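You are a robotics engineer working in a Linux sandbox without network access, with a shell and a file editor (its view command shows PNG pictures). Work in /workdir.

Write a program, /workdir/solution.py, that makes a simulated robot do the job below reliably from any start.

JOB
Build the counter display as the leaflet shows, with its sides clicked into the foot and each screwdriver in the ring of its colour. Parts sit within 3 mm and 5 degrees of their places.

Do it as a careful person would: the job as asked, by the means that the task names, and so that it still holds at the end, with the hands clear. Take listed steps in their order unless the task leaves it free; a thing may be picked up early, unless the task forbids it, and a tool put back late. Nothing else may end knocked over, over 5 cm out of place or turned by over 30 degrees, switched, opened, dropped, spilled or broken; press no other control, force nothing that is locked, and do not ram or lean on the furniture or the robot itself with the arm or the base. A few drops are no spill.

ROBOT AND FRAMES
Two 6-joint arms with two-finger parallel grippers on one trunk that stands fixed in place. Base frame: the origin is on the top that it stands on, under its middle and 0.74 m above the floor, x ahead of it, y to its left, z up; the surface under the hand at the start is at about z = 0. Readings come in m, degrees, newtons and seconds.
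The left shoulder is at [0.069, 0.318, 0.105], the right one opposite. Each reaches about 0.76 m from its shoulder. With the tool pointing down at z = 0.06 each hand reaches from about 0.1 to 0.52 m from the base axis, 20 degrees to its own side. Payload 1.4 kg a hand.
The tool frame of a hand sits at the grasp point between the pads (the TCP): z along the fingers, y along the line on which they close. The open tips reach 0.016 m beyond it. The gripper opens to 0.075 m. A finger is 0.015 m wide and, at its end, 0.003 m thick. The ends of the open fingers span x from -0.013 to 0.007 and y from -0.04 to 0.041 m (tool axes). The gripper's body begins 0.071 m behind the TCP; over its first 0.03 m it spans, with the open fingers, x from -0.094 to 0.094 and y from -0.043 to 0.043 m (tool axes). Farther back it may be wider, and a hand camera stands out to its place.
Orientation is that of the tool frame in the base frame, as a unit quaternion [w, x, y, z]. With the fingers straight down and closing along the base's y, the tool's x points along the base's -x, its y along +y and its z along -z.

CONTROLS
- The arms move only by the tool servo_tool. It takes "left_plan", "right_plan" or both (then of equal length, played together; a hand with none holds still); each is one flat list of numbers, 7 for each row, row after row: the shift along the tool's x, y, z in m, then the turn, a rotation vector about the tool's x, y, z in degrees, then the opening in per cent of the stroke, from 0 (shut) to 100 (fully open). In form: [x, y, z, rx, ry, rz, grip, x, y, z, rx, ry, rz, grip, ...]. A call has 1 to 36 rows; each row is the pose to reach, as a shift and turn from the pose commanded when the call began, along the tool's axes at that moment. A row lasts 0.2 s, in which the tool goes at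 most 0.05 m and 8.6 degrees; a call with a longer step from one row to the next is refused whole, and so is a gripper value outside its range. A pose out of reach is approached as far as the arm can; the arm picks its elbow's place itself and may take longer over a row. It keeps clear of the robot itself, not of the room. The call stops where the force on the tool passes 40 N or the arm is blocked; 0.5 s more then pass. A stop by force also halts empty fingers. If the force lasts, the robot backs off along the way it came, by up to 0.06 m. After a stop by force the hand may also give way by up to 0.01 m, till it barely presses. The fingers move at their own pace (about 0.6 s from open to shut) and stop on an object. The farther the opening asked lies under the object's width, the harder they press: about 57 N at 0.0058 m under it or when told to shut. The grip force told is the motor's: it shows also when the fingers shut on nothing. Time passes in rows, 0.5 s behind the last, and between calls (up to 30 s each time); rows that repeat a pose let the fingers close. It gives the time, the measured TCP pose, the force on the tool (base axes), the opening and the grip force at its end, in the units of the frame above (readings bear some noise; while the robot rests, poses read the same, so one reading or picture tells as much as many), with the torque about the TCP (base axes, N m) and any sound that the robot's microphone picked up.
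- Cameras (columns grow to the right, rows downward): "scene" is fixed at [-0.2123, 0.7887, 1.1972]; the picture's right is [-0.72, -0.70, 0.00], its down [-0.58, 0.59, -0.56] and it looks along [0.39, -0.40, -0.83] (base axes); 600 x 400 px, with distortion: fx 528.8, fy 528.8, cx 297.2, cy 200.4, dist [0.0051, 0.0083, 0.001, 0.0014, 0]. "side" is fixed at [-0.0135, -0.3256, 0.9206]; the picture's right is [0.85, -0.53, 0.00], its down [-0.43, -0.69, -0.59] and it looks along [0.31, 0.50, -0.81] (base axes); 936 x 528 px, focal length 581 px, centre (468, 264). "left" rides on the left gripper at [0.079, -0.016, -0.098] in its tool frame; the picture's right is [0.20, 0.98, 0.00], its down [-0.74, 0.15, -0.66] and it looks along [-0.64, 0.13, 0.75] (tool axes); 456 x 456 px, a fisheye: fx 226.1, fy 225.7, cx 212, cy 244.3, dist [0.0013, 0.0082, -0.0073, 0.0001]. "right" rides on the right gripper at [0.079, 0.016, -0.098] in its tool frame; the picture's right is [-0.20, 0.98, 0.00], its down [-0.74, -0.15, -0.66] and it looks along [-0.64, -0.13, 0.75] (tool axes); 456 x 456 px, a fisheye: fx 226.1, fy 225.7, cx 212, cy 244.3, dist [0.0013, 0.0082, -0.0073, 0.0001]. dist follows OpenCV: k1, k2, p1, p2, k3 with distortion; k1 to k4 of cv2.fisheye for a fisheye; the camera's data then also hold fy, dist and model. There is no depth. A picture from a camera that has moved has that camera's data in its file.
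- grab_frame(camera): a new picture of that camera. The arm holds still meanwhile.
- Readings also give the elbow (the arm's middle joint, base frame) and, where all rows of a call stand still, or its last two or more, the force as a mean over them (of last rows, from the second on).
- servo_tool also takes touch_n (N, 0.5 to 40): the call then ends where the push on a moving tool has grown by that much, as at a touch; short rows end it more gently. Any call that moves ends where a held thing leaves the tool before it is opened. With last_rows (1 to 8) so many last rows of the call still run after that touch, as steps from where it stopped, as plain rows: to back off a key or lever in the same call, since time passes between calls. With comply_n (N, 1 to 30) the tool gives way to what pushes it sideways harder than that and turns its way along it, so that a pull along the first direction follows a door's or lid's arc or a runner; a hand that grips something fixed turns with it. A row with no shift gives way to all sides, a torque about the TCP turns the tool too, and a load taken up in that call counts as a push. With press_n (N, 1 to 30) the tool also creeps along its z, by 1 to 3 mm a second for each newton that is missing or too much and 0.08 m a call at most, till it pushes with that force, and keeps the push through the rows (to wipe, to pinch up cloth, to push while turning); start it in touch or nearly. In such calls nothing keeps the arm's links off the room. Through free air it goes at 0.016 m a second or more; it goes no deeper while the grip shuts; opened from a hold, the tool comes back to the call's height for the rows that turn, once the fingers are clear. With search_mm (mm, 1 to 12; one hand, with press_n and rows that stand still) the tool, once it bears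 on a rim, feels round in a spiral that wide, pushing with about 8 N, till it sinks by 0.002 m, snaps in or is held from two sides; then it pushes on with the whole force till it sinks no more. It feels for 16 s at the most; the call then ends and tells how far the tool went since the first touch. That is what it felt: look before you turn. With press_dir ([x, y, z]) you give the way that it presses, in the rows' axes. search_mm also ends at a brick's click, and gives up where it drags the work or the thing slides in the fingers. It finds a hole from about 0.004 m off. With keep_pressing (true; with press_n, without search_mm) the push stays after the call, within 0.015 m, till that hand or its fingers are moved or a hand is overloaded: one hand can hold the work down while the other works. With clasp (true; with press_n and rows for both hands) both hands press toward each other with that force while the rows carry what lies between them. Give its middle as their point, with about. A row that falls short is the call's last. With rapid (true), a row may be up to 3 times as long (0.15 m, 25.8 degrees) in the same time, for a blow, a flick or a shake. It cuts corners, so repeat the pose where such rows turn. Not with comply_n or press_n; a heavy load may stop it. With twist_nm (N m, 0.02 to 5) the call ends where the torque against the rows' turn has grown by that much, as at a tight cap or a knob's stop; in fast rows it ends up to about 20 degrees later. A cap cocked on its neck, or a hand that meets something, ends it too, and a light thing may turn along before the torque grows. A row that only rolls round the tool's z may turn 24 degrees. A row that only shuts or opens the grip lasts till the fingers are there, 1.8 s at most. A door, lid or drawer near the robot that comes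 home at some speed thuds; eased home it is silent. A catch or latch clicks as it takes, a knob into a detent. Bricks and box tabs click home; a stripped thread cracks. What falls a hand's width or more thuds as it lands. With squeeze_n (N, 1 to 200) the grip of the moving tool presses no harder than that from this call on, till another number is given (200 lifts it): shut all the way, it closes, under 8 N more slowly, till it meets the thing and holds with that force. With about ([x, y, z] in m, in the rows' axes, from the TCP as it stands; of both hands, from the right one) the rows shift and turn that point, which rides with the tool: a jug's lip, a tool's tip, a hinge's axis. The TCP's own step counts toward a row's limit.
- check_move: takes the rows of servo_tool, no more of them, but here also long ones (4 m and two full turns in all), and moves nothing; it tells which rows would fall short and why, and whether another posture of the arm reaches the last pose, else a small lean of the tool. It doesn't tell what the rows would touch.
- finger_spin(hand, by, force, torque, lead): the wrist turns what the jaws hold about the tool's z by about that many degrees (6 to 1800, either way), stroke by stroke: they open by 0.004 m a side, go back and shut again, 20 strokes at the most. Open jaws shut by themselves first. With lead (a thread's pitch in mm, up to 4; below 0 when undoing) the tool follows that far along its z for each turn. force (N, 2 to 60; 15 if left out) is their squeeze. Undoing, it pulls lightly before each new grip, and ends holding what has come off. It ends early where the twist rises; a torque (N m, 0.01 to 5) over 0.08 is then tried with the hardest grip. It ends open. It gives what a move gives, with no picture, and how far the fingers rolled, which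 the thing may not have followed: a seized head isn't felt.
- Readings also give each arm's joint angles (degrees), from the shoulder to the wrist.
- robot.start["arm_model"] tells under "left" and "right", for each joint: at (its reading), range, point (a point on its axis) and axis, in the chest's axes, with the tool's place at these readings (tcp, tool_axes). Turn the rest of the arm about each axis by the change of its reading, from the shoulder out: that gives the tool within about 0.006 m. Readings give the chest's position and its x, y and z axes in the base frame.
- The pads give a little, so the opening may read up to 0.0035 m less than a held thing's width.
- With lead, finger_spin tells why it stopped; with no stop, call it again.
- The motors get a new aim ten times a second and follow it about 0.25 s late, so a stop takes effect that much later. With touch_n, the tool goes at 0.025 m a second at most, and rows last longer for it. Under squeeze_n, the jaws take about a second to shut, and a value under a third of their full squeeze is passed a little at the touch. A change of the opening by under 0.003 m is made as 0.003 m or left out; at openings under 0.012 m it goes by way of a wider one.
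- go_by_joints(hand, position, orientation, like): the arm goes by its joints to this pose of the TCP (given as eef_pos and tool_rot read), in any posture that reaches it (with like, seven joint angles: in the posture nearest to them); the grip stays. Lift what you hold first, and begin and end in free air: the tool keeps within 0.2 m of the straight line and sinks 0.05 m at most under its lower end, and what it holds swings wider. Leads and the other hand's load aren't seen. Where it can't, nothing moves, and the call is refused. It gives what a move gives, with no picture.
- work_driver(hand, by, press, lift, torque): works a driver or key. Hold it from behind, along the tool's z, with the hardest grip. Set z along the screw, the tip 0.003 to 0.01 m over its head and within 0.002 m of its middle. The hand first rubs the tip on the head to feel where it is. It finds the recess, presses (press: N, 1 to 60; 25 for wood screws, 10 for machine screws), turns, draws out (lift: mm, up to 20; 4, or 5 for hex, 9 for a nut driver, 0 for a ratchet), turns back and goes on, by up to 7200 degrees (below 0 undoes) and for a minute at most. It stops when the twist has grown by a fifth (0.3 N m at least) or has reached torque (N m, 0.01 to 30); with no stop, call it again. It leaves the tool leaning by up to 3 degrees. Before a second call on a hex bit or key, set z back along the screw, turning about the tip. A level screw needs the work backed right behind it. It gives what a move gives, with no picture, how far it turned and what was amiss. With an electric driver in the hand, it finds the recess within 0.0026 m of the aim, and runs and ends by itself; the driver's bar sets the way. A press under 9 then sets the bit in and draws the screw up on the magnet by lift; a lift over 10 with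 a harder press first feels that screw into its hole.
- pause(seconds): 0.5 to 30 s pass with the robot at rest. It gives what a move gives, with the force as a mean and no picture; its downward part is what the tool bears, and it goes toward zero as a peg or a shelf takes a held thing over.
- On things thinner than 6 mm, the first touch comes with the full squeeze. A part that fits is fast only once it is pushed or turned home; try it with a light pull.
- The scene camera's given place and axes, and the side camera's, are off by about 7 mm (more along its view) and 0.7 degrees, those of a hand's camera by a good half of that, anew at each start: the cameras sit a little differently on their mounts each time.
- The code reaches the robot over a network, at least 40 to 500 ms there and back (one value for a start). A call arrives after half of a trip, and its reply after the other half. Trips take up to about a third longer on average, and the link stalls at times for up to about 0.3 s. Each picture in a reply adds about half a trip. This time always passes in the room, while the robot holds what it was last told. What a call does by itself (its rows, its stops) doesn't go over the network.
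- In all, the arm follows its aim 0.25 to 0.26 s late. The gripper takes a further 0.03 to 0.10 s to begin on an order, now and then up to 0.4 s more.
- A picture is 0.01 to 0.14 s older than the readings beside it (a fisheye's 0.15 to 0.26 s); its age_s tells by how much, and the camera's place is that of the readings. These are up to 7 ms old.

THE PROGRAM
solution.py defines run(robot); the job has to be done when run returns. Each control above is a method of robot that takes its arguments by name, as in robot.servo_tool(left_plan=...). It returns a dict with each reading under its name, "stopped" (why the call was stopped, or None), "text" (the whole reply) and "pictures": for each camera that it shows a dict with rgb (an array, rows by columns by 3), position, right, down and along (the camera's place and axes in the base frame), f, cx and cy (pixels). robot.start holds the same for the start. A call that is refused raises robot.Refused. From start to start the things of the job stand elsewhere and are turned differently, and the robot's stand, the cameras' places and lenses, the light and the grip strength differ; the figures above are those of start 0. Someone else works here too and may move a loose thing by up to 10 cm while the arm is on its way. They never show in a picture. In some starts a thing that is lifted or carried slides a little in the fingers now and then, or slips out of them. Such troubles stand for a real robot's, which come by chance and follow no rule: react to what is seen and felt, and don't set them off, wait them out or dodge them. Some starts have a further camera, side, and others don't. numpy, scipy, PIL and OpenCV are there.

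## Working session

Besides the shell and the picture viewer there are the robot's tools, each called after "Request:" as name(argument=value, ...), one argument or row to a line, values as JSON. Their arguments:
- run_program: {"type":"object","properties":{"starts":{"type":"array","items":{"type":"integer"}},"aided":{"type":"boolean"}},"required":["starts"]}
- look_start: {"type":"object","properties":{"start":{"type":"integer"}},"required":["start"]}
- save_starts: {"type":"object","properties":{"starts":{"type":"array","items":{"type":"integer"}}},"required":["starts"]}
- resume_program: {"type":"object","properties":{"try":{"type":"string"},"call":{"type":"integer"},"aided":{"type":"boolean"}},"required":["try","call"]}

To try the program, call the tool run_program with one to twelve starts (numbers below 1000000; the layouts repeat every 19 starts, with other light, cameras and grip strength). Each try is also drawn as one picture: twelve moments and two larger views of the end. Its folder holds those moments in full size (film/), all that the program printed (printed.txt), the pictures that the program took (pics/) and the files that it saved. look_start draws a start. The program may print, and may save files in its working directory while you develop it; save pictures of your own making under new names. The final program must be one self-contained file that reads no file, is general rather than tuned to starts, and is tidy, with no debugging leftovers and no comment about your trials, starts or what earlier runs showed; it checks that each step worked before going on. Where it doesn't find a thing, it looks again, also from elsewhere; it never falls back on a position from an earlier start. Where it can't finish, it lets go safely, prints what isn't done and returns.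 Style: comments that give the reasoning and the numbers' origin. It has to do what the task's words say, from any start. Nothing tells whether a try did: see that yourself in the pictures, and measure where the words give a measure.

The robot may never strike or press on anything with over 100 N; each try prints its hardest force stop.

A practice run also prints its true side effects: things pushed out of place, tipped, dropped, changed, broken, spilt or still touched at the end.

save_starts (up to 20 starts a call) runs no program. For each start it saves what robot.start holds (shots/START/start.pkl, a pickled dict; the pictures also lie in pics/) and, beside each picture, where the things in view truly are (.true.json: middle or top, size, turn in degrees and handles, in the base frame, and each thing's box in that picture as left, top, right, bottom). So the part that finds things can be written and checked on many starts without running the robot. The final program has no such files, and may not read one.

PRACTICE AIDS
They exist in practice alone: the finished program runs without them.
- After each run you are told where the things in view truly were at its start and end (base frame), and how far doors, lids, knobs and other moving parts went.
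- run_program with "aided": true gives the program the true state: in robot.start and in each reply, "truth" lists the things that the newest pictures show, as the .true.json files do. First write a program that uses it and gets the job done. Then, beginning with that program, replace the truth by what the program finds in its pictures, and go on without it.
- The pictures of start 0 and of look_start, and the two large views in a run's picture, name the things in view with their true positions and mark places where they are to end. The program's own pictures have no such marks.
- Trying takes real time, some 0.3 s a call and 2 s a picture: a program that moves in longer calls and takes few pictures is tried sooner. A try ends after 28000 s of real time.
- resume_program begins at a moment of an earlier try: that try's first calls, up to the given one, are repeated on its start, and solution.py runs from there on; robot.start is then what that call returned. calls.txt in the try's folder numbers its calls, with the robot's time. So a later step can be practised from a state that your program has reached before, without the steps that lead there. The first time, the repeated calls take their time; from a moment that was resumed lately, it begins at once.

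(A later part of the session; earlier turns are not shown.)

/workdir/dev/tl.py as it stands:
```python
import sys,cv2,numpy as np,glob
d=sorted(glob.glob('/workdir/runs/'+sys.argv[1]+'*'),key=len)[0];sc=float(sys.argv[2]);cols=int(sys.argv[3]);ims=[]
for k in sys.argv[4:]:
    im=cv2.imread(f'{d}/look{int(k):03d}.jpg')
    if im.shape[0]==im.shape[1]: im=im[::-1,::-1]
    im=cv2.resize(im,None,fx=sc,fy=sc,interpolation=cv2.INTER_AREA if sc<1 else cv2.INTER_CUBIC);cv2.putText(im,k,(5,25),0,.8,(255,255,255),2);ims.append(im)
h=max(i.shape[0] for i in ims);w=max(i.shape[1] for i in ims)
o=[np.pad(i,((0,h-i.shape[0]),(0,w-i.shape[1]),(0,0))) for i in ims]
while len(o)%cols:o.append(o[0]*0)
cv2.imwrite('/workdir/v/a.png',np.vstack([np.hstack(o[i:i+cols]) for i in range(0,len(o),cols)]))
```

Request:
run_program(
  starts=[75,76,77,78,79,80,81,82,83,84,85,86],
)

```text
start 75: the program ran to its end; ended at 1338 s after 586 calls; force stops 0; side effects: none; picture: runs/043_start75/film.png
truly, at the start (base frame, m): display foot middle [0.345, -0.036, 0.013], turned 91.0 degrees; display sign middle [0.356, -0.389, 0.06], turned -1.0 degrees; green stubby screwdriver middle [0.137, 0.144, 0.013], turned -17.0 degrees; orange stubby screwdriver middle [0.154, 0.285, 0.013], turned 22.0 degrees; two-hole rail middle [0.144, -0.062, 0.007], turned 72.0 degrees; red screwdriver middle [0.374, 0.214, 0.013], turned 97.0 degrees; blue screwdriver middle [0.411, 0.297, 0.013], turned 106.0 degrees; yellow screwdriver middle [0.366, 0.147, 0.013], turned 93.0 degrees; three-hole rail middle [0.476, -0.019, 0.007], turned -84.0 degrees; stepped display side middle [0.318, -0.248, 0.101], turned -91.0 degrees; stepped display side middle [0.317, -0.318, 0.101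], turned -91.0 degrees; slotted panel rest middle [0.357, -0.319, 0.013], turned -91.0 degrees; yellow selector cam middle [0.265, -0.473, 0.029], turned -20.0 degrees; green grease tin middle [0.395, 0.52, 0.008], turned -90.0 degrees; yellow bit holder carton middle [0.245, 0.51, 0.008], turned 5.0 degrees; clear model cover middle [0.425, -0.57, 0.012], turned -90.0 degrees
truly, at the end (base frame, m): display foot middle [0.331, -0.048, 0.013], turned -100.0 degrees; display sign middle [0.381, -0.057, 0.216], turned 81.0 degrees; green stubby screwdriver middle [0.137, 0.144, 0.013], turned -17.0 degrees; orange stubby screwdriver middle [0.155, 0.275, 0.013], turned 48.0 degrees; two-hole rail middle [0.294, -0.041, 0.081], turned -100.0 degrees; red screwdriver middle [0.354, 0.021, 0.136], turned -93.0 degrees; blue screwdriver middle [0.342, -0.049, 0.136], turned -78.0 degrees; yellow screwdriver middle [0.332, -0.119, 0.136], turned -112.0 degrees; three-hole rail middle [0.343, -0.049, 0.129], turned -99.0 degrees; stepped display side middle [0.349, 0.061, 0.102], turned -100.0 degrees; stepped display side middle [0.313, -0.156, 0.102], turned -99.0 degrees; yellow selector cam middle [0.265, -0.473, 0.029], turned -20.0 degrees; toothed ratchet wheel middle [0.275, -0.56, 0.025], turned -90.0 degrees; yellow bit holder carton middle [0.245, 0.51, 0.008], turned 5.0 degrees; brown mailer right inner wall middle [0.25, 0.629, 0.002], turned to -0.0 degrees (shut 90.0, open 0.0); brown mailer right wall top middle [0.25, 0.66, 0.002], turned to -0.0 degrees (shut 90.0, open 0.0)
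truly, parts that move: brown mailer right inner wall turns from 90 (shut) to 0 (open) degrees: -0 at the start, -0 to -0 on the way, -0 at the end; brown mailer right wall top turns from 90 (shut) to 0 (open) degrees: -0 at the start, -0 to -0 on the way, -0 at the end; brown mailer right front ear turns from 90 (shut) to 0 (open) degrees: -0 at the start, -0 to -0 on the way, -0 at the end; brown mailer right outer wall turns from 90 (shut) to 0 (open) degrees: -0 at the start, -0 to -0 on the way, -0 at the end
[169] install: no place to lay the orange driver down
[169] install: no place to lay the orange driver down
[169] install: no place to lay the orange driver down
[169] install: no place to lay the orange driver down
[169] install: no place to lay the orange driver down
[169] install: no place to lay the orange driver down
[169] install: no place to lay the orange driver down
[169] install: no place to lay the orange driver down
[169] put_down: no place to lay the orange driver down
[169] put_down: no place to lay the orange driver down
[169] put_down: no place to lay the orange driver down
[169] put_down: no place to lay the orange driver down
[169] put_down: no place to lay the orange driver down
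[169] put_down: no place to lay the orange driver down
[169] put_down: no place to lay the orange driver down
[169] put_down: no place to lay the orange driver down
[169] Not done: orange driver, green driver

start 76: the program ran to its end; ended at 1470 s after 563 calls; force stops 0; side effects: none; picture: runs/043_start76/film.png
truly, at the start (base frame, m): display foot middle [0.331, 0.159, 0.013], turned -79.0 degrees; display sign middle [0.37, -0.194, 0.06], turned 11.0 degrees; green stubby screwdriver middle [0.22, 0.363, 0.013], turned -1.0 degrees; orange stubby screwdriver middle [0.157, 0.452, 0.013], turned 7.0 degrees; two-hole rail middle [0.151, 0.21, 0.007], turned 96.0 degrees; red screwdriver middle [0.366, 0.425, 0.013], turned 92.0 degrees; blue screwdriver middle [0.466, 0.491, 0.013], turned 89.0 degrees; yellow screwdriver middle [0.4, 0.356, 0.013], turned 95.0 degrees; three-hole rail middle [0.489, 0.133, 0.007], turned -88.0 degrees; stepped display side middle [0.304, -0.064, 0.101], turned -79.0 degrees; stepped display side middle [0.318, -0.133, 0.101], turned -79.0 degrees; yellow bit holder carton middle [0.245, 0.71, 0.008], turned 5.0 degrees; clear model cover middle [0.425, -0.37, 0.012], turned -90.0 degrees; yellow selector cam middle [0.265, -0.273, 0.029], turned -20.0 degrees; toothed ratchet wheel middle [0.275, -0.36, 0.025], turned -90.0 degrees; slotted panel rest middle [0.357, -0.125, 0.013], turned -79.0 degrees
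truly, at the end (base frame, m): display foot middle [0.332, 0.159, 0.013], turned -79.0 degrees; display sign middle [0.381, 0.168, 0.216], turned 101.0 degrees; green stubby screwdriver middle [0.286, 0.189, 0.098], turned -88.0 degrees; orange stubby screwdriver middle [0.302, 0.114, 0.098], turned -99.0 degrees; two-hole rail middle [0.294, 0.152, 0.081], turned -79.0 degrees; red screwdriver middle [0.328, 0.231, 0.136], turned -58.0 degrees; blue screwdriver middle [0.342, 0.162, 0.136], turned -70.0 degrees; yellow screwdriver middle [0.358, 0.09, 0.136], turned 88.0 degrees; three-hole rail middle [0.343, 0.161, 0.129], turned -79.0 degrees; stepped display side middle [0.31, 0.267, 0.102], turned -79.0 degrees; stepped display side middle [0.353, 0.051, 0.102], turned -78.0 degrees; wide bronze bush middle [0.27, -0.45, 0.005], turned -90.0 degrees; toothed ratchet wheel middle [0.275, -0.36, 0.025], turned -90.0 degrees; ratchet model base middle [0.325, -0.62, 0.037], turned -90.0 degrees; yellow selector cam middle [0.265, -0.273, 0.029], turned -20.0 degrees; yellow bit holder carton middle [0.245, 0.71, 0.008], turned 5.0 degrees
truly, parts that move: brown mailer right inner wall turns from 90 (shut) to 0 (open) degrees: -0 at the start, -0 to -0 on the way, -0 at the end
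[79] install: the sign is not where it was
[82] install: the sign is not where it was
[105] install: the left arm was stopped: stopped in row 6 (left hand): the held thing left the tool; the commanded pose is now the measured one
[110] install: the left arm was stopped: stopped in row 7 (left hand): the held thing left the tool; the commanded pose is now the measured one
[186] The display is built.

start 77: the program ran to its end; ended at 1287 s after 490 calls; force stops 0; side effects: none; picture: runs/043_start77/film.png
truly, at the start (base frame, m): display foot middle [0.326, 0.371, 0.013], turned -96.0 degrees; display sign middle [0.284, 0.012, 0.06], turned -7.0 degrees; green stubby screwdriver middle [0.209, 0.505, 0.013], turned 6.0 degrees; orange stubby screwdriver middle [0.229, 0.685, 0.013], turned 0.0 degrees; two-hole rail middle [0.132, 0.547, 0.007], turned 87.0 degrees; red screwdriver middle [0.369, 0.609, 0.013], turned 92.0 degrees; blue screwdriver middle [0.395, 0.694, 0.013], turned 90.0 degrees; yellow screwdriver middle [0.378, 0.544, 0.013], turned 91.0 degrees; three-hole rail middle [0.458, 0.354, 0.007], turned 91.0 degrees; stepped display side middle [0.261, 0.156, 0.101], turned -97.0 degrees; stepped display side middle [0.253, 0.086, 0.101], turned -97.0 degrees; clear model cover middle [0.425, -0.17, 0.012], turned -90.0 degrees; wide bronze bush middle [0.27, -0.25, 0.005], turned -90.0 degrees; ratchet model base middle [0.325, -0.42, 0.037], turned -90.0 degrees; toothed ratchet wheel middle [0.275, -0.16, 0.025], turned -90.0 degrees; display leaflet middle [0.612, 0.378, 0.133], turned -90.0 degrees
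truly, at the end (base frame, m): display foot middle [0.326, 0.371, 0.013], turned -96.0 degrees; display sign middle [0.376, 0.365, 0.216], turned -96.0 degrees; green stubby screwdriver middle [0.292, 0.413, 0.098], turned -96.0 degrees; orange stubby screwdriver middle [0.285, 0.338, 0.098], turned -118.0 degrees; two-hole rail middle [0.288, 0.375, 0.081], turned -96.0 degrees; red screwdriver middle [0.345, 0.441, 0.136], turned -117.0 degrees; blue screwdriver middle [0.339, 0.368, 0.136], turned -101.0 degrees; yellow screwdriver middle [0.331, 0.298, 0.136], turned -164.0 degrees; three-hole rail middle [0.338, 0.369, 0.129], turned -96.0 degrees; stepped display side middle [0.338, 0.48, 0.102], turned -96.0 degrees; stepped display side middle [0.314, 0.261, 0.102], turned -96.0 degrees; ratchet model base middle [0.325, -0.42, 0.037], turned -90.0 degrees; green model pawl middle [0.317, -0.623, 0.011], turned -82.0 degrees; wide bronze bush middle [0.27, -0.25, 0.005], turned -90.0 degrees; red model pawl middle [0.323, -0.733, 0.011], turned -98.0 degrees; toothed ratchet wheel middle [0.275, -0.16, 0.025], turned -90.0 degrees
truly, parts that move: brown mailer right inner wall turns from 90 (shut) to 0 (open) degrees: -0 at the start, -0 to -0 on the way, -0 at the end
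[171] The display is built.

start 78: the program ran to its end; ended at 1307 s after 588 calls; force stops 0; side effects: none; picture: runs/043_start78/film.png
truly, at the start (base frame, m): display foot middle [0.279, 0.293, 0.013], turned 5.0 degrees; display sign middle [0.341, 0.0, 0.06], turned 4.0 degrees; green stubby screwdriver middle [0.232, 0.556, 0.013], turned -17.0 degrees; orange stubby screwdriver middle [0.23, 0.689, 0.013], turned -7.0 degrees; two-hole rail middle [0.133, 0.521, 0.007], turned 80.0 degrees; red screwdriver middle [0.395, 0.625, 0.013], turned 86.0 degrees; blue screwdriver middle [0.368, 0.684, 0.013], turned 91.0 degrees; yellow screwdriver middle [0.38, 0.56, 0.013], turned 91.0 degrees; three-hole rail middle [0.463, 0.376, 0.007], turned -92.0 degrees; stepped display side middle [0.292, 0.138, 0.101], turned -86.0 degrees; stepped display side middle [0.296, 0.068, 0.101], turned -86.0 degrees; clear model cover middle [0.425, -0.17, 0.012], turned -90.0 degrees; wide bronze bush middle [0.27, -0.25, 0.005], turned -90.0 degrees; ratchet model base middle [0.325, -0.42, 0.037], turned -90.0 degrees; toothed ratchet wheel middle [0.275, -0.16, 0.025], turned -90.0 degrees; display leaflet middle [0.609, 0.362, 0.133], turned -89.0 degrees
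truly, at the end (base frame, m): display foot middle [0.317, 0.371, 0.013], turned -93.0 degrees; display sign middle [0.368, 0.368, 0.216], turned -92.0 degrees; green stubby screwdriver middle [0.282, 0.41, 0.098], turned -112.0 degrees; orange stubby screwdriver middle [0.278, 0.335, 0.098], turned -127.0 degrees; two-hole rail middle [0.28, 0.373, 0.081], turned -92.0 degrees; red screwdriver middle [0.332, 0.443, 0.136], turned -109.0 degrees; blue screwdriver middle [0.33, 0.371, 0.136], turned -121.0 degrees; yellow screwdriver middle [0.327, 0.298, 0.136], turned -130.0 degrees; three-hole rail middle [0.329, 0.37, 0.129], turned -92.0 degrees; stepped display side middle [0.322, 0.481, 0.102], turned -92.0 degrees; stepped display side middle [0.312, 0.261, 0.102], turned -92.0 degrees; ratchet model base middle [0.325, -0.42, 0.037], turned -90.0 degrees; green model pawl middle [0.317, -0.623, 0.011], turned -82.0 degrees; wide bronze bush middle [0.27, -0.25, 0.005], turned -90.0 degrees; red model pawl middle [0.323, -0.733, 0.011], turned -98.0 degrees; toothed ratchet wheel middle [0.275, -0.16, 0.025], turned -90.0 degrees
truly, parts that move: brown mailer right inner wall turns from 90 (shut) to 0 (open) degrees: -0 at the start, -0 to -0 on the way, -0 at the end
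[91] install: the right arm was held up
[91] install: the right arm was held up
[186] The display is built.

start 79: the program ran to its end; ended at 1197 s after 479 calls; force stops 0; side effects: none; picture: runs/043_start79/film.png
truly, at the start (base frame, m): display foot middle [0.351, 0.159, 0.013], turned -95.0 degrees; display sign middle [0.288, -0.156, 0.06], turned 1.0 degrees; green stubby screwdriver middle [0.223, 0.362, 0.013], turned -3.0 degrees; orange stubby screwdriver middle [0.197, 0.488, 0.013], turned 36.0 degrees; two-hole rail middle [0.162, 0.228, 0.007], turned 88.0 degrees; red screwdriver middle [0.365, 0.433, 0.013], turned 90.0 degrees; blue screwdriver middle [0.44, 0.514, 0.013], turned 87.0 degrees; yellow screwdriver middle [0.388, 0.38, 0.013], turned 87.0 degrees; three-hole rail middle [0.465, 0.165, 0.007], turned -90.0 degrees; stepped display side middle [0.247, -0.016, 0.101], turned -89.0 degrees; stepped display side middle [0.248, -0.086, 0.101], turned -89.0 degrees; clear model cover middle [0.425, -0.37, 0.012], turned -90.0 degrees; yellow selector cam middle [0.265, -0.273, 0.029], turned -20.0 degrees; toothed ratchet wheel middle [0.275, -0.36, 0.025], turned -90.0 degrees; yellow bit holder carton middle [0.245, 0.71, 0.008], turned 5.0 degrees; wide bronze bush middle [0.27, -0.45, 0.005], turned -90.0 degrees
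truly, at the end (base frame, m): display foot middle [0.351, 0.159, 0.013], turned -95.0 degrees; display sign middle [0.401, 0.155, 0.216], turned 85.0 degrees; green stubby screwdriver middle [0.316, 0.199, 0.098], turned -86.0 degrees; orange stubby screwdriver middle [0.31, 0.125, 0.098], turned -105.0 degrees; two-hole rail middle [0.313, 0.162, 0.081], turned -95.0 degrees; red screwdriver middle [0.368, 0.23, 0.136], turned -155.0 degrees; blue screwdriver middle [0.362, 0.159, 0.136], turned -64.0 degrees; yellow screwdriver middle [0.357, 0.085, 0.136], turned -78.0 degrees; three-hole rail middle [0.362, 0.158, 0.129], turned -95.0 degrees; stepped display side middle [0.36, 0.269, 0.102], turned -95.0 degrees; stepped display side middle [0.341, 0.049, 0.102], turned -94.0 degrees; wide bronze bush middle [0.27, -0.45, 0.005], turned -90.0 degrees; toothed ratchet wheel middle [0.275, -0.36, 0.025], turned -90.0 degrees; ratchet model base middle [0.325, -0.62, 0.037], turned -90.0 degrees; yellow bit holder carton middle [0.245, 0.71, 0.008], turned 5.0 degrees; clear model cover middle [0.425, -0.37, 0.012], turned -90.0 degrees
truly, parts that move: brown mailer right inner wall turns from 90 (shut) to 0 (open) degrees: -0 at the start, -0 to -0 on the way, -0 at the end; brown mailer right wall top turns from 90 (shut) to 0 (open) degrees: -0 at the start, -0 to -0 on the way, -0 at the end
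[53] install: the two-hole rail is not where it was
[159] The display is built.

start 80: the program ran to its end; ended at 1182 s after 508 calls; force stops 0; side effects: none; picture: runs/043_start80/film.png
truly, at the start (base frame, m): display foot middle [0.337, 0.365, 0.013], turned -85.0 degrees; display sign middle [0.243, 0.029, 0.06], turned -7.0 degrees; green stubby screwdriver middle [0.167, 0.582, 0.013], turned -6.0 degrees; orange stubby screwdriver middle [0.208, 0.696, 0.013], turned 11.0 degrees; two-hole rail middle [0.176, 0.378, 0.007], turned -92.0 degrees; red screwdriver middle [0.369, 0.622, 0.013], turned 92.0 degrees; blue screwdriver middle [0.46, 0.696, 0.013], turned 85.0 degrees; yellow screwdriver middle [0.371, 0.556, 0.013], turned 80.0 degrees; three-hole rail middle [0.465, 0.365, 0.007], turned -90.0 degrees; stepped display side middle [0.219, 0.172, 0.101], turned -97.0 degrees; stepped display side middle [0.211, 0.103, 0.101], turned -97.0 degrees; clear model cover middle [0.425, -0.17, 0.012], turned -90.0 degrees; wide bronze bush middle [0.27, -0.25, 0.005], turned -90.0 degrees; ratchet model base middle [0.325, -0.42, 0.037], turned -90.0 degrees; toothed ratchet wheel middle [0.275, -0.16, 0.025], turned -90.0 degrees; model leaflet middle [0.624, -0.42, 0.133], turned -90.0 degrees
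truly, at the end (base frame, m): display foot middle [0.337, 0.365, 0.013], turned -85.0 degrees; display sign middle [0.387, 0.37, 0.216], turned -85.0 degrees; green stubby screwdriver middle [0.296, 0.399, 0.098], turned -117.0 degrees; orange stubby screwdriver middle [0.304, 0.324, 0.098], turned -117.0 degrees; two-hole rail middle [0.299, 0.361, 0.081], turned -85.0 degrees; red screwdriver middle [0.344, 0.438, 0.136], turned -114.0 degrees; blue screwdriver middle [0.35, 0.365, 0.136], turned -112.0 degrees; yellow screwdriver middle [0.357, 0.295, 0.136], turned -46.0 degrees; three-hole rail middle [0.35, 0.366, 0.129], turned -85.0 degrees; stepped display side middle [0.327, 0.474, 0.102], turned -85.0 degrees; stepped display side middle [0.348, 0.255, 0.102], turned -84.0 degrees; ratchet model base middle [0.325, -0.42, 0.037], turned -90.0 degrees; green model pawl middle [0.317, -0.623, 0.011], turned -82.0 degrees; wide bronze bush middle [0.27, -0.25, 0.005], turned -90.0 degrees; red model pawl middle [0.323, -0.733, 0.011], turned -98.0 degrees; toothed ratchet wheel middle [0.275, -0.16, 0.025], turned -90.0 degrees
truly, parts that move: brown mailer right inner wall turns from 90 (shut) to 0 (open) degrees: -0 at the start, -0 to -0 on the way, -0 at the end
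[181] The display is built.

start 81: the program ran to its end; ended at 1155 s after 533 calls; force stops 0; side effects: none; picture: runs/043_start81/film.png
truly, at the start (base frame, m): display foot middle [0.338, 0.181, 0.013], turned -93.0 degrees; display sign middle [0.354, -0.192, 0.06], turned -5.0 degrees; green stubby screwdriver middle [0.208, 0.299, 0.013], turned 0.0 degrees; orange stubby screwdriver middle [0.15, 0.445, 0.013], turned 16.0 degrees; two-hole rail middle [0.098, 0.157, 0.007], turned 171.0 degrees; red screwdriver middle [0.384, 0.421, 0.013], turned 94.0 degrees; blue screwdriver middle [0.464, 0.501, 0.013], turned 97.0 degrees; yellow screwdriver middle [0.394, 0.354, 0.013], turned 90.0 degrees; three-hole rail middle [0.458, 0.153, 0.007], turned -95.0 degrees; stepped display side middle [0.327, -0.048, 0.101], turned -95.0 degrees; stepped display side middle [0.32, -0.118, 0.101], turned -95.0 degrees; clear model cover middle [0.425, -0.37, 0.012], turned -90.0 degrees; yellow selector cam middle [0.265, -0.273, 0.029], turned -20.0 degrees; toothed ratchet wheel middle [0.275, -0.36, 0.025], turned -90.0 degrees; slotted panel rest middle [0.36, -0.122, 0.013], turned -95.0 degrees; wide bronze bush middle [0.27, -0.45, 0.005], turned -90.0 degrees
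truly, at the end (base frame, m): display foot middle [0.324, 0.121, 0.013], turned -93.0 degrees; display sign middle [0.375, 0.118, 0.216], turned 87.0 degrees; green stubby screwdriver middle [0.287, 0.162, 0.098], turned -92.0 degrees; orange stubby screwdriver middle [0.285, 0.084, 0.098], turned -116.0 degrees; two-hole rail middle [0.286, 0.123, 0.081], turned -93.0 degrees; red screwdriver middle [0.342, 0.192, 0.136], turned -62.0 degrees; blue screwdriver middle [0.337, 0.12, 0.136], turned -71.0 degrees; yellow screwdriver middle [0.333, 0.05, 0.136], turned -74.0 degrees; three-hole rail middle [0.337, 0.121, 0.129], turned -93.0 degrees; stepped display side middle [0.331, 0.231, 0.102], turned -93.0 degrees; stepped display side middle [0.318, 0.011, 0.102], turned -93.0 degrees; wide bronze bush middle [0.27, -0.45, 0.005], turned -90.0 degrees; toothed ratchet wheel middle [0.275, -0.36, 0.025], turned -90.0 degrees; ratchet model base middle [0.325, -0.62, 0.037], turned -90.0 degrees; yellow selector cam middle [0.265, -0.273, 0.029], turned -20.0 degrees; yellow bit holder carton middle [0.245, 0.71, 0.008], turned 5.0 degrees
truly, parts that move: brown mailer right inner wall turns from 90 (shut) to 0 (open) degrees: -0 at the start, -0 to -0 on the way, -0 at the end
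[83] install: the sign sits 3.6 mm off its place
[103] install: the left arm was stopped: stopped in row 6 (left hand): the held thing left the tool; the commanded pose is now the measured one
[122] install: the left arm was stopped: stopped in row 4 (left hand): the held thing left the tool; the commanded pose is now the measured one
[177] The display is built.

start 82: the program ran to its end; ended at 428 s after 169 calls; force stops 0; side effects: none; picture: runs/043_start82/film.png
truly, at the start (base frame, m): display foot middle [0.359, 0.34, 0.013], turned -89.0 degrees; display sign middle [0.338, 0.008, 0.06], turned -12.0 degrees; green stubby screwdriver middle [0.127, 0.471, 0.013], turned -30.0 degrees; orange stubby screwdriver middle [0.134, 0.679, 0.013], turned 31.0 degrees; two-hole rail middle [0.232, 0.379, 0.007], turned 91.0 degrees; red screwdriver middle [0.413, 0.619, 0.013], turned 84.0 degrees; blue screwdriver middle [0.417, 0.708, 0.013], turned 101.0 degrees; yellow screwdriver middle [0.38, 0.532, 0.013], turned 84.0 degrees; three-hole rail middle [0.468, 0.344, 0.007], turned -90.0 degrees; stepped display side middle [0.329, 0.153, 0.101], turned -102.0 degrees; stepped display side middle [0.314, 0.085, 0.101], turned -102.0 degrees; clear model cover middle [0.425, -0.17, 0.012], turned -90.0 degrees; wide bronze bush middle [0.27, -0.25, 0.005], turned -90.0 degrees; ratchet model base middle [0.325, -0.42, 0.037], turned -90.0 degrees; toothed ratchet wheel middle [0.275, -0.16, 0.025], turned -90.0 degrees; display leaflet middle [0.624, 0.365, 0.133], turned -90.0 degrees
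truly, at the end (base frame, m): display foot middle [0.359, 0.34, 0.013], turned -89.0 degrees; display sign middle [0.338, 0.008, 0.06], turned -12.0 degrees; green stubby screwdriver middle [0.127, 0.471, 0.013], turned -30.0 degrees; orange stubby screwdriver middle [0.134, 0.679, 0.013], turned 31.0 degrees; two-hole rail middle [0.232, 0.379, 0.007], turned 91.0 degrees; red screwdriver middle [0.413, 0.619, 0.013], turned 84.0 degrees; blue screwdriver middle [0.417, 0.708, 0.013], turned 101.0 degrees; yellow screwdriver middle [0.38, 0.532, 0.013], turned 84.0 degrees; three-hole rail middle [0.459, 0.301, 0.007], turned -90.0 degrees; stepped display side middle [0.358, 0.45, 0.102], turned -90.0 degrees; stepped display side middle [0.36, 0.23, 0.102], turned -89.0 degrees; ratchet model base middle [0.325, -0.42, 0.037], turned -90.0 degrees; green model pawl middle [0.317, -0.623, 0.011], turned -82.0 degrees; wide bronze bush middle [0.27, -0.25, 0.005], turned -90.0 degrees; red model pawl middle [0.323, -0.733, 0.011], turned -98.0 degrees; toothed ratchet wheel middle [0.275, -0.16, 0.025], turned -90.0 degrees
[52] install: no hand can take the three-hole rail where it is
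[52] install: no hand can take the three-hole rail where it is
[52] install: no hand can take the three-hole rail where it is
[52] install: no hand can take the three-hole rail where it is
[52] install: no hand can take the three-hole rail where it is
[52] install: no hand can take the three-hole rail where it is
[52] install: no hand can take the three-hole rail where it is
[52] install: no hand can take the three-hole rail where it is
[52] Not done: three-hole rail, two-hole rail, sign, yellow driver, blue driver, red driver, orange driver, green driver

start 83: the program ran to its end; ended at 1005 s after 461 calls; force stops 0; side effects: none; picture: runs/043_start83/film.png
truly, at the start (base frame, m): display foot middle [0.313, -0.057, 0.013], turned -85.0 degrees; display sign middle [0.329, -0.392, 0.06], turned 3.0 degrees; green stubby screwdriver middle [0.199, 0.163, 0.013], turned -29.0 degrees; orange stubby screwdriver middle [0.208, 0.284, 0.013], turned -14.0 degrees; two-hole rail middle [0.12, -0.043, 0.007], turned -93.0 degrees; red screwdriver middle [0.371, 0.212, 0.013], turned 92.0 degrees; blue screwdriver middle [0.486, 0.292, 0.013], turned 98.0 degrees; yellow screwdriver middle [0.371, 0.161, 0.013], turned 89.0 degrees; three-hole rail middle [0.457, -0.016, 0.007], turned -85.0 degrees; stepped display side middle [0.283, -0.255, 0.101], turned -87.0 degrees; stepped display side middle [0.287, -0.325, 0.101], turned -87.0 degrees; slotted panel rest middle [0.326, -0.322, 0.013], turned -87.0 degrees; yellow selector cam middle [0.265, -0.473, 0.029], turned -20.0 degrees; green grease tin middle [0.395, 0.52, 0.008], turned -90.0 degrees; yellow bit holder carton middle [0.245, 0.51, 0.008], turned 5.0 degrees; clear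 model cover middle [0.425, -0.57, 0.012], turned -90.0 degrees
truly, at the end (base frame, m): display foot middle [0.248, -0.034, 0.013], turned -86.0 degrees; display sign middle [0.298, -0.03, 0.216], turned 94.0 degrees; green stubby screwdriver middle [0.206, 0.002, 0.098], turned -136.0 degrees; orange stubby screwdriver middle [0.211, -0.074, 0.098], turned -159.0 degrees; two-hole rail middle [0.21, -0.036, 0.081], turned -86.0 degrees; red screwdriver middle [0.253, 0.038, 0.136], turned -47.0 degrees; blue screwdriver middle [0.26, -0.034, 0.136], turned -146.0 degrees; yellow screwdriver middle [0.266, -0.105, 0.136], turned -68.0 degrees; three-hole rail middle [0.26, -0.033, 0.129], turned -86.0 degrees; stepped display side middle [0.24, 0.076, 0.102], turned -86.0 degrees; stepped display side middle [0.256, -0.144, 0.102], turned -86.0 degrees; yellow selector cam middle [0.265, -0.473, 0.029], turned -20.0 degrees; toothed ratchet wheel middle [0.275, -0.56, 0.025], turned -90.0 degrees; yellow bit holder carton middle [0.245, 0.51, 0.008], turned 5.0 degrees; brown mailer right inner wall middle [0.25, 0.629, 0.002], turned to -0.0 degrees (shut 90.0, open 0.0); slotted panel rest middle [0.326, -0.322, 0.013], turned -87.0 degrees
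truly, parts that move: brown mailer right inner wall turns from 90 (shut) to 0 (open) degrees: -0 at the start, -0 to -0 on the way, -0 at the end; brown mailer right wall top turns from 90 (shut) to 0 (open) degrees: -0 at the start, -0 to -0 on the way, -0 at the end; brown mailer right front ear turns from 90 (shut) to 0 (open) degrees: -0 at the start, -0 to -0 on the way, -0 at the end; brown mailer right outer wall turns from 90 (shut) to 0 (open) degrees: -0 at the start, -0 to -0 on the way, -0 at the end
[152] The display is built.

start 84: the program ran to its end; ended at 1089 s after 493 calls; force stops 0; side effects: none; picture: runs/043_start84/film.png
truly, at the start (base frame, m): display foot middle [0.324, 0.364, 0.013], turned -83.0 degrees; display sign middle [0.317, 0.031, 0.06], turned 9.0 degrees; green stubby screwdriver middle [0.227, 0.57, 0.013], turned -10.0 degrees; orange stubby screwdriver middle [0.234, 0.697, 0.013], turned 5.0 degrees; two-hole rail middle [0.092, 0.485, 0.007], turned -66.0 degrees; red screwdriver middle [0.387, 0.621, 0.013], turned 98.0 degrees; blue screwdriver middle [0.373, 0.704, 0.013], turned 93.0 degrees; yellow screwdriver middle [0.386, 0.554, 0.013], turned 95.0 degrees; three-hole rail middle [0.46, 0.356, 0.007], turned -84.0 degrees; stepped display side middle [0.256, 0.163, 0.101], turned -81.0 degrees; stepped display side middle [0.266, 0.094, 0.101], turned -81.0 degrees; clear model cover middle [0.425, -0.17, 0.012], turned -90.0 degrees; wide bronze bush middle [0.27, -0.25, 0.005], turned -90.0 degrees; ratchet model base middle [0.325, -0.42, 0.037], turned -90.0 degrees; display leaflet middle [0.611, 0.328, 0.133], turned -92.0 degrees; toothed ratchet wheel middle [0.275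, -0.16, 0.025], turned -90.0 degrees
truly, at the end (base frame, m): display foot middle [0.324, 0.364, 0.013], turned -83.0 degrees; display sign middle [0.374, 0.369, 0.216], turned 97.0 degrees; green stubby screwdriver middle [0.281, 0.395, 0.098], turned -104.0 degrees; orange stubby screwdriver middle [0.292, 0.322, 0.098], turned -125.0 degrees; two-hole rail middle [0.286, 0.359, 0.081], turned -83.0 degrees; red screwdriver middle [0.328, 0.437, 0.136], turned -112.0 degrees; blue screwdriver middle [0.337, 0.366, 0.136], turned -121.0 degrees; yellow screwdriver middle [0.346, 0.294, 0.136], turned -41.0 degrees; three-hole rail middle [0.336, 0.365, 0.129], turned -83.0 degrees; stepped display side middle [0.31, 0.473, 0.102], turned -83.0 degrees; stepped display side middle [0.338, 0.255, 0.102], turned -83.0 degrees; ratchet model base middle [0.325, -0.42, 0.037], turned -90.0 degrees; green model pawl middle [0.317, -0.623, 0.011], turned -82.0 degrees; wide bronze bush middle [0.27, -0.25, 0.005], turned -90.0 degrees; red model pawl middle [0.323, -0.733, 0.011], turned -98.0 degrees; toothed ratchet wheel middle [0.275, -0.16, 0.025], turned -90.0 degrees
truly, parts that move: brown mailer right inner wall turns from 90 (shut) to 0 (open) degrees: -0 at the start, -0 to -0 on the way, -0 at the end
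[173] The display is built.

start 85: the program ran to its end; ended at 1260 s after 546 calls; force stops 0; side effects: none; picture: runs/043_start85/film.png
truly, at the start (base frame, m): display foot middle [0.309, -0.05, 0.013], turned -82.0 degrees; display sign middle [0.335, -0.399, 0.06], turned 3.0 degrees; green stubby screwdriver middle [0.236, 0.167, 0.013], turned -5.0 degrees; orange stubby screwdriver middle [0.157, 0.2, 0.013], turned 30.0 degrees; two-hole rail middle [0.131, -0.006, 0.007], turned -73.0 degrees; red screwdriver middle [0.396, 0.214, 0.013], turned 85.0 degrees; blue screwdriver middle [0.391, 0.29, 0.013], turned 98.0 degrees; yellow screwdriver middle [0.401, 0.143, 0.013], turned 90.0 degrees; three-hole rail middle [0.452, -0.04, 0.007], turned -89.0 degrees; stepped display side middle [0.288, -0.261, 0.101], turned -87.0 degrees; stepped display side middle [0.292, -0.331, 0.101], turned -87.0 degrees; slotted panel rest middle [0.332, -0.329, 0.013], turned -87.0 degrees; yellow selector cam middle [0.265, -0.473, 0.029], turned -20.0 degrees; green grease tin middle [0.395, 0.52, 0.008], turned -90.0 degrees; yellow bit holder carton middle [0.245, 0.51, 0.008], turned 5.0 degrees; clear model cover middle [0.425, -0.57, 0.012], turned -90.0 degrees
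truly, at the end (base frame, m): display foot middle [0.309, -0.05, 0.013], turned -82.0 degrees; display sign middle [0.359, -0.042, 0.216], turned 98.0 degrees; green stubby screwdriver middle [0.267, -0.018, 0.098], turned -114.0 degrees; orange stubby screwdriver middle [0.276, -0.094, 0.098], turned -157.0 degrees; two-hole rail middle [0.272, -0.055, 0.081], turned -82.0 degrees; red screwdriver middle [0.312, 0.024, 0.136], turned -144.0 degrees; blue screwdriver middle [0.321, -0.049, 0.136], turned -83.0 degrees; yellow screwdriver middle [0.332, -0.119, 0.136], turned -78.0 degrees; three-hole rail middle [0.322, -0.048, 0.129], turned -82.0 degrees; stepped display side middle [0.295, 0.059, 0.102], turned -82.0 degrees; stepped display side middle [0.324, -0.159, 0.102], turned -82.0 degrees; yellow selector cam middle [0.265, -0.473, 0.029], turned -20.0 degrees; yellow bit holder carton middle [0.245, 0.51, 0.008], turned 5.0 degrees; toothed ratchet wheel middle [0.275, -0.56, 0.025], turned -90.0 degrees; brown mailer right inner wall middle [0.25, 0.629, 0.002], turned to -0.0 degrees (shut 90.0, open 0.0); brown mailer right wall top middle [0.25, 0.66, 0.002], turned to -0.0 degrees (shut 90.0, open 0.0)
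truly, parts that move: brown mailer right inner wall turns from 90 (shut) to 0 (open) degrees: -0 at the start, -0 to -0 on the way, -0 at the end; brown mailer right wall top turns from 90 (shut) to 0 (open) degrees: -0 at the start, -0 to -0 on the way, -0 at the end; brown mailer right front ear turns from 90 (shut) to 0 (open) degrees: -0 at the start, -0 to -0 on the way, -0 at the end; brown mailer right outer wall turns from 90 (shut) to 0 (open) degrees: -0 at the start, -0 to -0 on the way, -0 at the end
[54] install: the right arm was stopped: stopped in row 7 (right hand): the held thing left the tool; the commanded pose is now the measured one
[186] The display is built.

start 86: the program ran to its end; ended at 1086 s after 470 calls; force stops 0; side effects: none; picture: runs/043_start86/film.png
truly, at the start (base frame, m): display foot middle [0.295, 0.165, 0.013], turned -90.0 degrees; display sign middle [0.323, -0.206, 0.06], turned 0.0 degrees; green stubby screwdriver middle [0.178, 0.378, 0.013], turned -4.0 degrees; orange stubby screwdriver middle [0.181, 0.497, 0.013], turned -3.0 degrees; two-hole rail middle [0.159, 0.177, 0.007], turned -96.0 degrees; red screwdriver middle [0.321, 0.411, 0.013], turned 95.0 degrees; blue screwdriver middle [0.42, 0.497, 0.013], turned 80.0 degrees; yellow screwdriver middle [0.325, 0.355, 0.013], turned 91.0 degrees; three-hole rail middle [0.401, 0.129, 0.007], turned 88.0 degrees; stepped display side middle [0.283, -0.066, 0.101], turned -90.0 degrees; stepped display side middle [0.283, -0.136, 0.101], turned -90.0 degrees; yellow bit holder carton middle [0.195, 0.71, 0.008], turned 5.0 degrees; clear model cover middle [0.375, -0.37, 0.012], turned -90.0 degrees; green grease tin middle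 [0.345, 0.72, 0.008], turned -90.0 degrees; slotted panel rest middle [0.323, -0.136, 0.013], turned -90.0 degrees; yellow selector cam middle [0.215, -0.273, 0.029], turned -20.0 degrees
truly, at the end (base frame, m): display foot middle [0.295, 0.165, 0.013], turned -90.0 degrees; display sign middle [0.345, 0.165, 0.216], turned 90.0 degrees; green stubby screwdriver middle [0.257, 0.204, 0.098], turned -81.0 degrees; orange stubby screwdriver middle [0.256, 0.128, 0.098], turned -161.0 degrees; two-hole rail middle [0.257, 0.165, 0.081], turned -90.0 degrees; red screwdriver middle [0.307, 0.236, 0.136], turned -141.0 degrees; blue screwdriver middle [0.307, 0.166, 0.136], turned -94.0 degrees; yellow screwdriver middle [0.308, 0.092, 0.136], turned -76.0 degrees; three-hole rail middle [0.307, 0.165, 0.129], turned -90.0 degrees; stepped display side middle [0.295, 0.275, 0.102], turned -90.0 degrees; stepped display side middle [0.295, 0.055, 0.102], turned -90.0 degrees; wide bronze bush middle [0.22, -0.45, 0.005], turned -90.0 degrees; toothed ratchet wheel middle [0.225, -0.36, 0.025], turned -90.0 degrees; ratchet model base middle [0.275, -0.62, 0.037], turned -90.0 degrees; yellow bit holder carton middle [0.195, 0.71, 0.008], turned 5.0 degrees; clear model cover middle [0.375, -0.37, 0.012], turned -90.0 degrees
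truly, parts that move: brown mailer right inner wall turns from 90 (shut) to 0 (open) degrees: -0 at the start, -0 to -0 on the way, -0 at the end
[154] The display is built.
```

```bash
cd /workdir; grep -n "" runs/043_start75/log.txt | grep -A16 "INSTALL orange" | head -24 | cut -c1-170; echo; grep -n "" runs/043_start82/log.txt | grep -A14 "INSTALL three" | head -20 | cut -c1-170; python3 dev/tl.py 043_start75 0.7 2 167 169; cp v/a.png v/b.png; python3 dev/tl.py 043_start82 0.7 2 50 52; python3 -c "
import cv2,numpy as np
cv2.imwrite('v/a.png',np.vstack([cv2.imread('v/b.png'),cv2.imread('v/a.png')]))"
```

```text
445:INSTALL orange driver t 1238.3 call 537
446: PICK orange driver left at [  7.   4. -26.] z [-0.9  -0.44 -0.  ] x [-0. -0.  1.]
447:  look 166 left c543 t1263 [0.8 0.1 1.2 0.  0.1 0. ] orange:0.89/64 green:0.76/31
448:  look 167 left c545 t1265 [ 0.2  0.2  0.   0.  -0.   0. ] orange:0.97/65 green:0.81/28
449:  look 168 left c547 t1267 [ 0.5 -0.4 -0.1 -0.1  0.1 -0.2] leaflet:1.00/6 orange:0.87/60 green:0.86/22
450:   clamp w 0.0045 [-0.2 -0.  -0.5  0.  -0.2  0. ]
451:  look 169 left c552 t1274 [ 0.2  0.2  0.1  0.  -0.   0.1] orange:0.90/51 green:0.82/27
452:     in hand w 0.0048 [ 0.2  0.  -0.7  0.5  1.   0. ]
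453:install: no place to lay the orange driver down
454:INSTALL orange driver t 1278.1 call 554
455:install: no place to lay the orange driver down
456:INSTALL orange driver t 1281.9 call 556
457:install: no place to lay the orange driver down
458:INSTALL orange driver t 1285.2 call 558
459:install: no place to lay the orange driver down
460:INSTALL orange driver t 1288.7 call 560
461:install: no place to lay the orange driver down
462:INSTALL orange driver t 1292.0 call 562
463:install: no place to lay the orange driver down
464:INSTALL orange driver t 1295.5 call 564
465:install: no place to lay the orange driver down
466:INSTALL orange driver t 1298.8 call 566
467:install: no place to lay the orange driver down
468:put_down: no place to lay the orange driver down

136:INSTALL three-hole rail t 350.6 call 144
137: PICK three-hole rail left at [  0. -15.  19.] z [ 0.  0. -1.] x [-0. -1. -0.]
138:  look 50 left c150 t375 [-1.9  1.1  0.5 -0.1  0.2 -0.1] rest:0.00/14 first:0.43/32 foot:0.78/155 leaflet:1.00/24 second:0.63/65 three:0.89/250 two:0.92/166 yellow:0.
139:  look 51 left c152 t380 [-0.1 -0.   0.4 -0.1  0.   0.1] first:0.08/11 three:0.02/261 foot:0.72/146 leaflet:0.62/21 second:0.83/36 two:0.77/144 green:0.60/33
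140:     found three 1.61 [457. 296.  -0.]
141:  look 52 left c152 t380 [ 0.4  0.1  0.1 -0.  -0.  -0. ] first:0.08/11 foot:0.73/146 leaflet:0.62/21 second:0.84/35 three:0.88/255 two:0.80/144 green:0.60/33
142:install: no hand can take the three-hole rail where it is
143:INSTALL three-hole rail t 388.1 call 155
144:install: no hand can take the three-hole rail where it is
145:INSTALL three-hole rail t 393.0 call 157
146:install: no hand can take the three-hole rail where it is
147:INSTALL three-hole rail t 397.7 call 159
148:install: no hand can take the three-hole rail where it is
149:INSTALL three-hole rail t 402.6 call 161
150:install: no hand can take the three-hole rail where it is
151:INSTALL three-hole rail t 407.5 call 163
152:install: no hand can take the three-hole rail where it is
153:INSTALL three-hole rail t 412.3 call 165
154:install: no hand can take the three-hole rail where it is
155:INSTALL three-hole rail t 417.1 call 167
```

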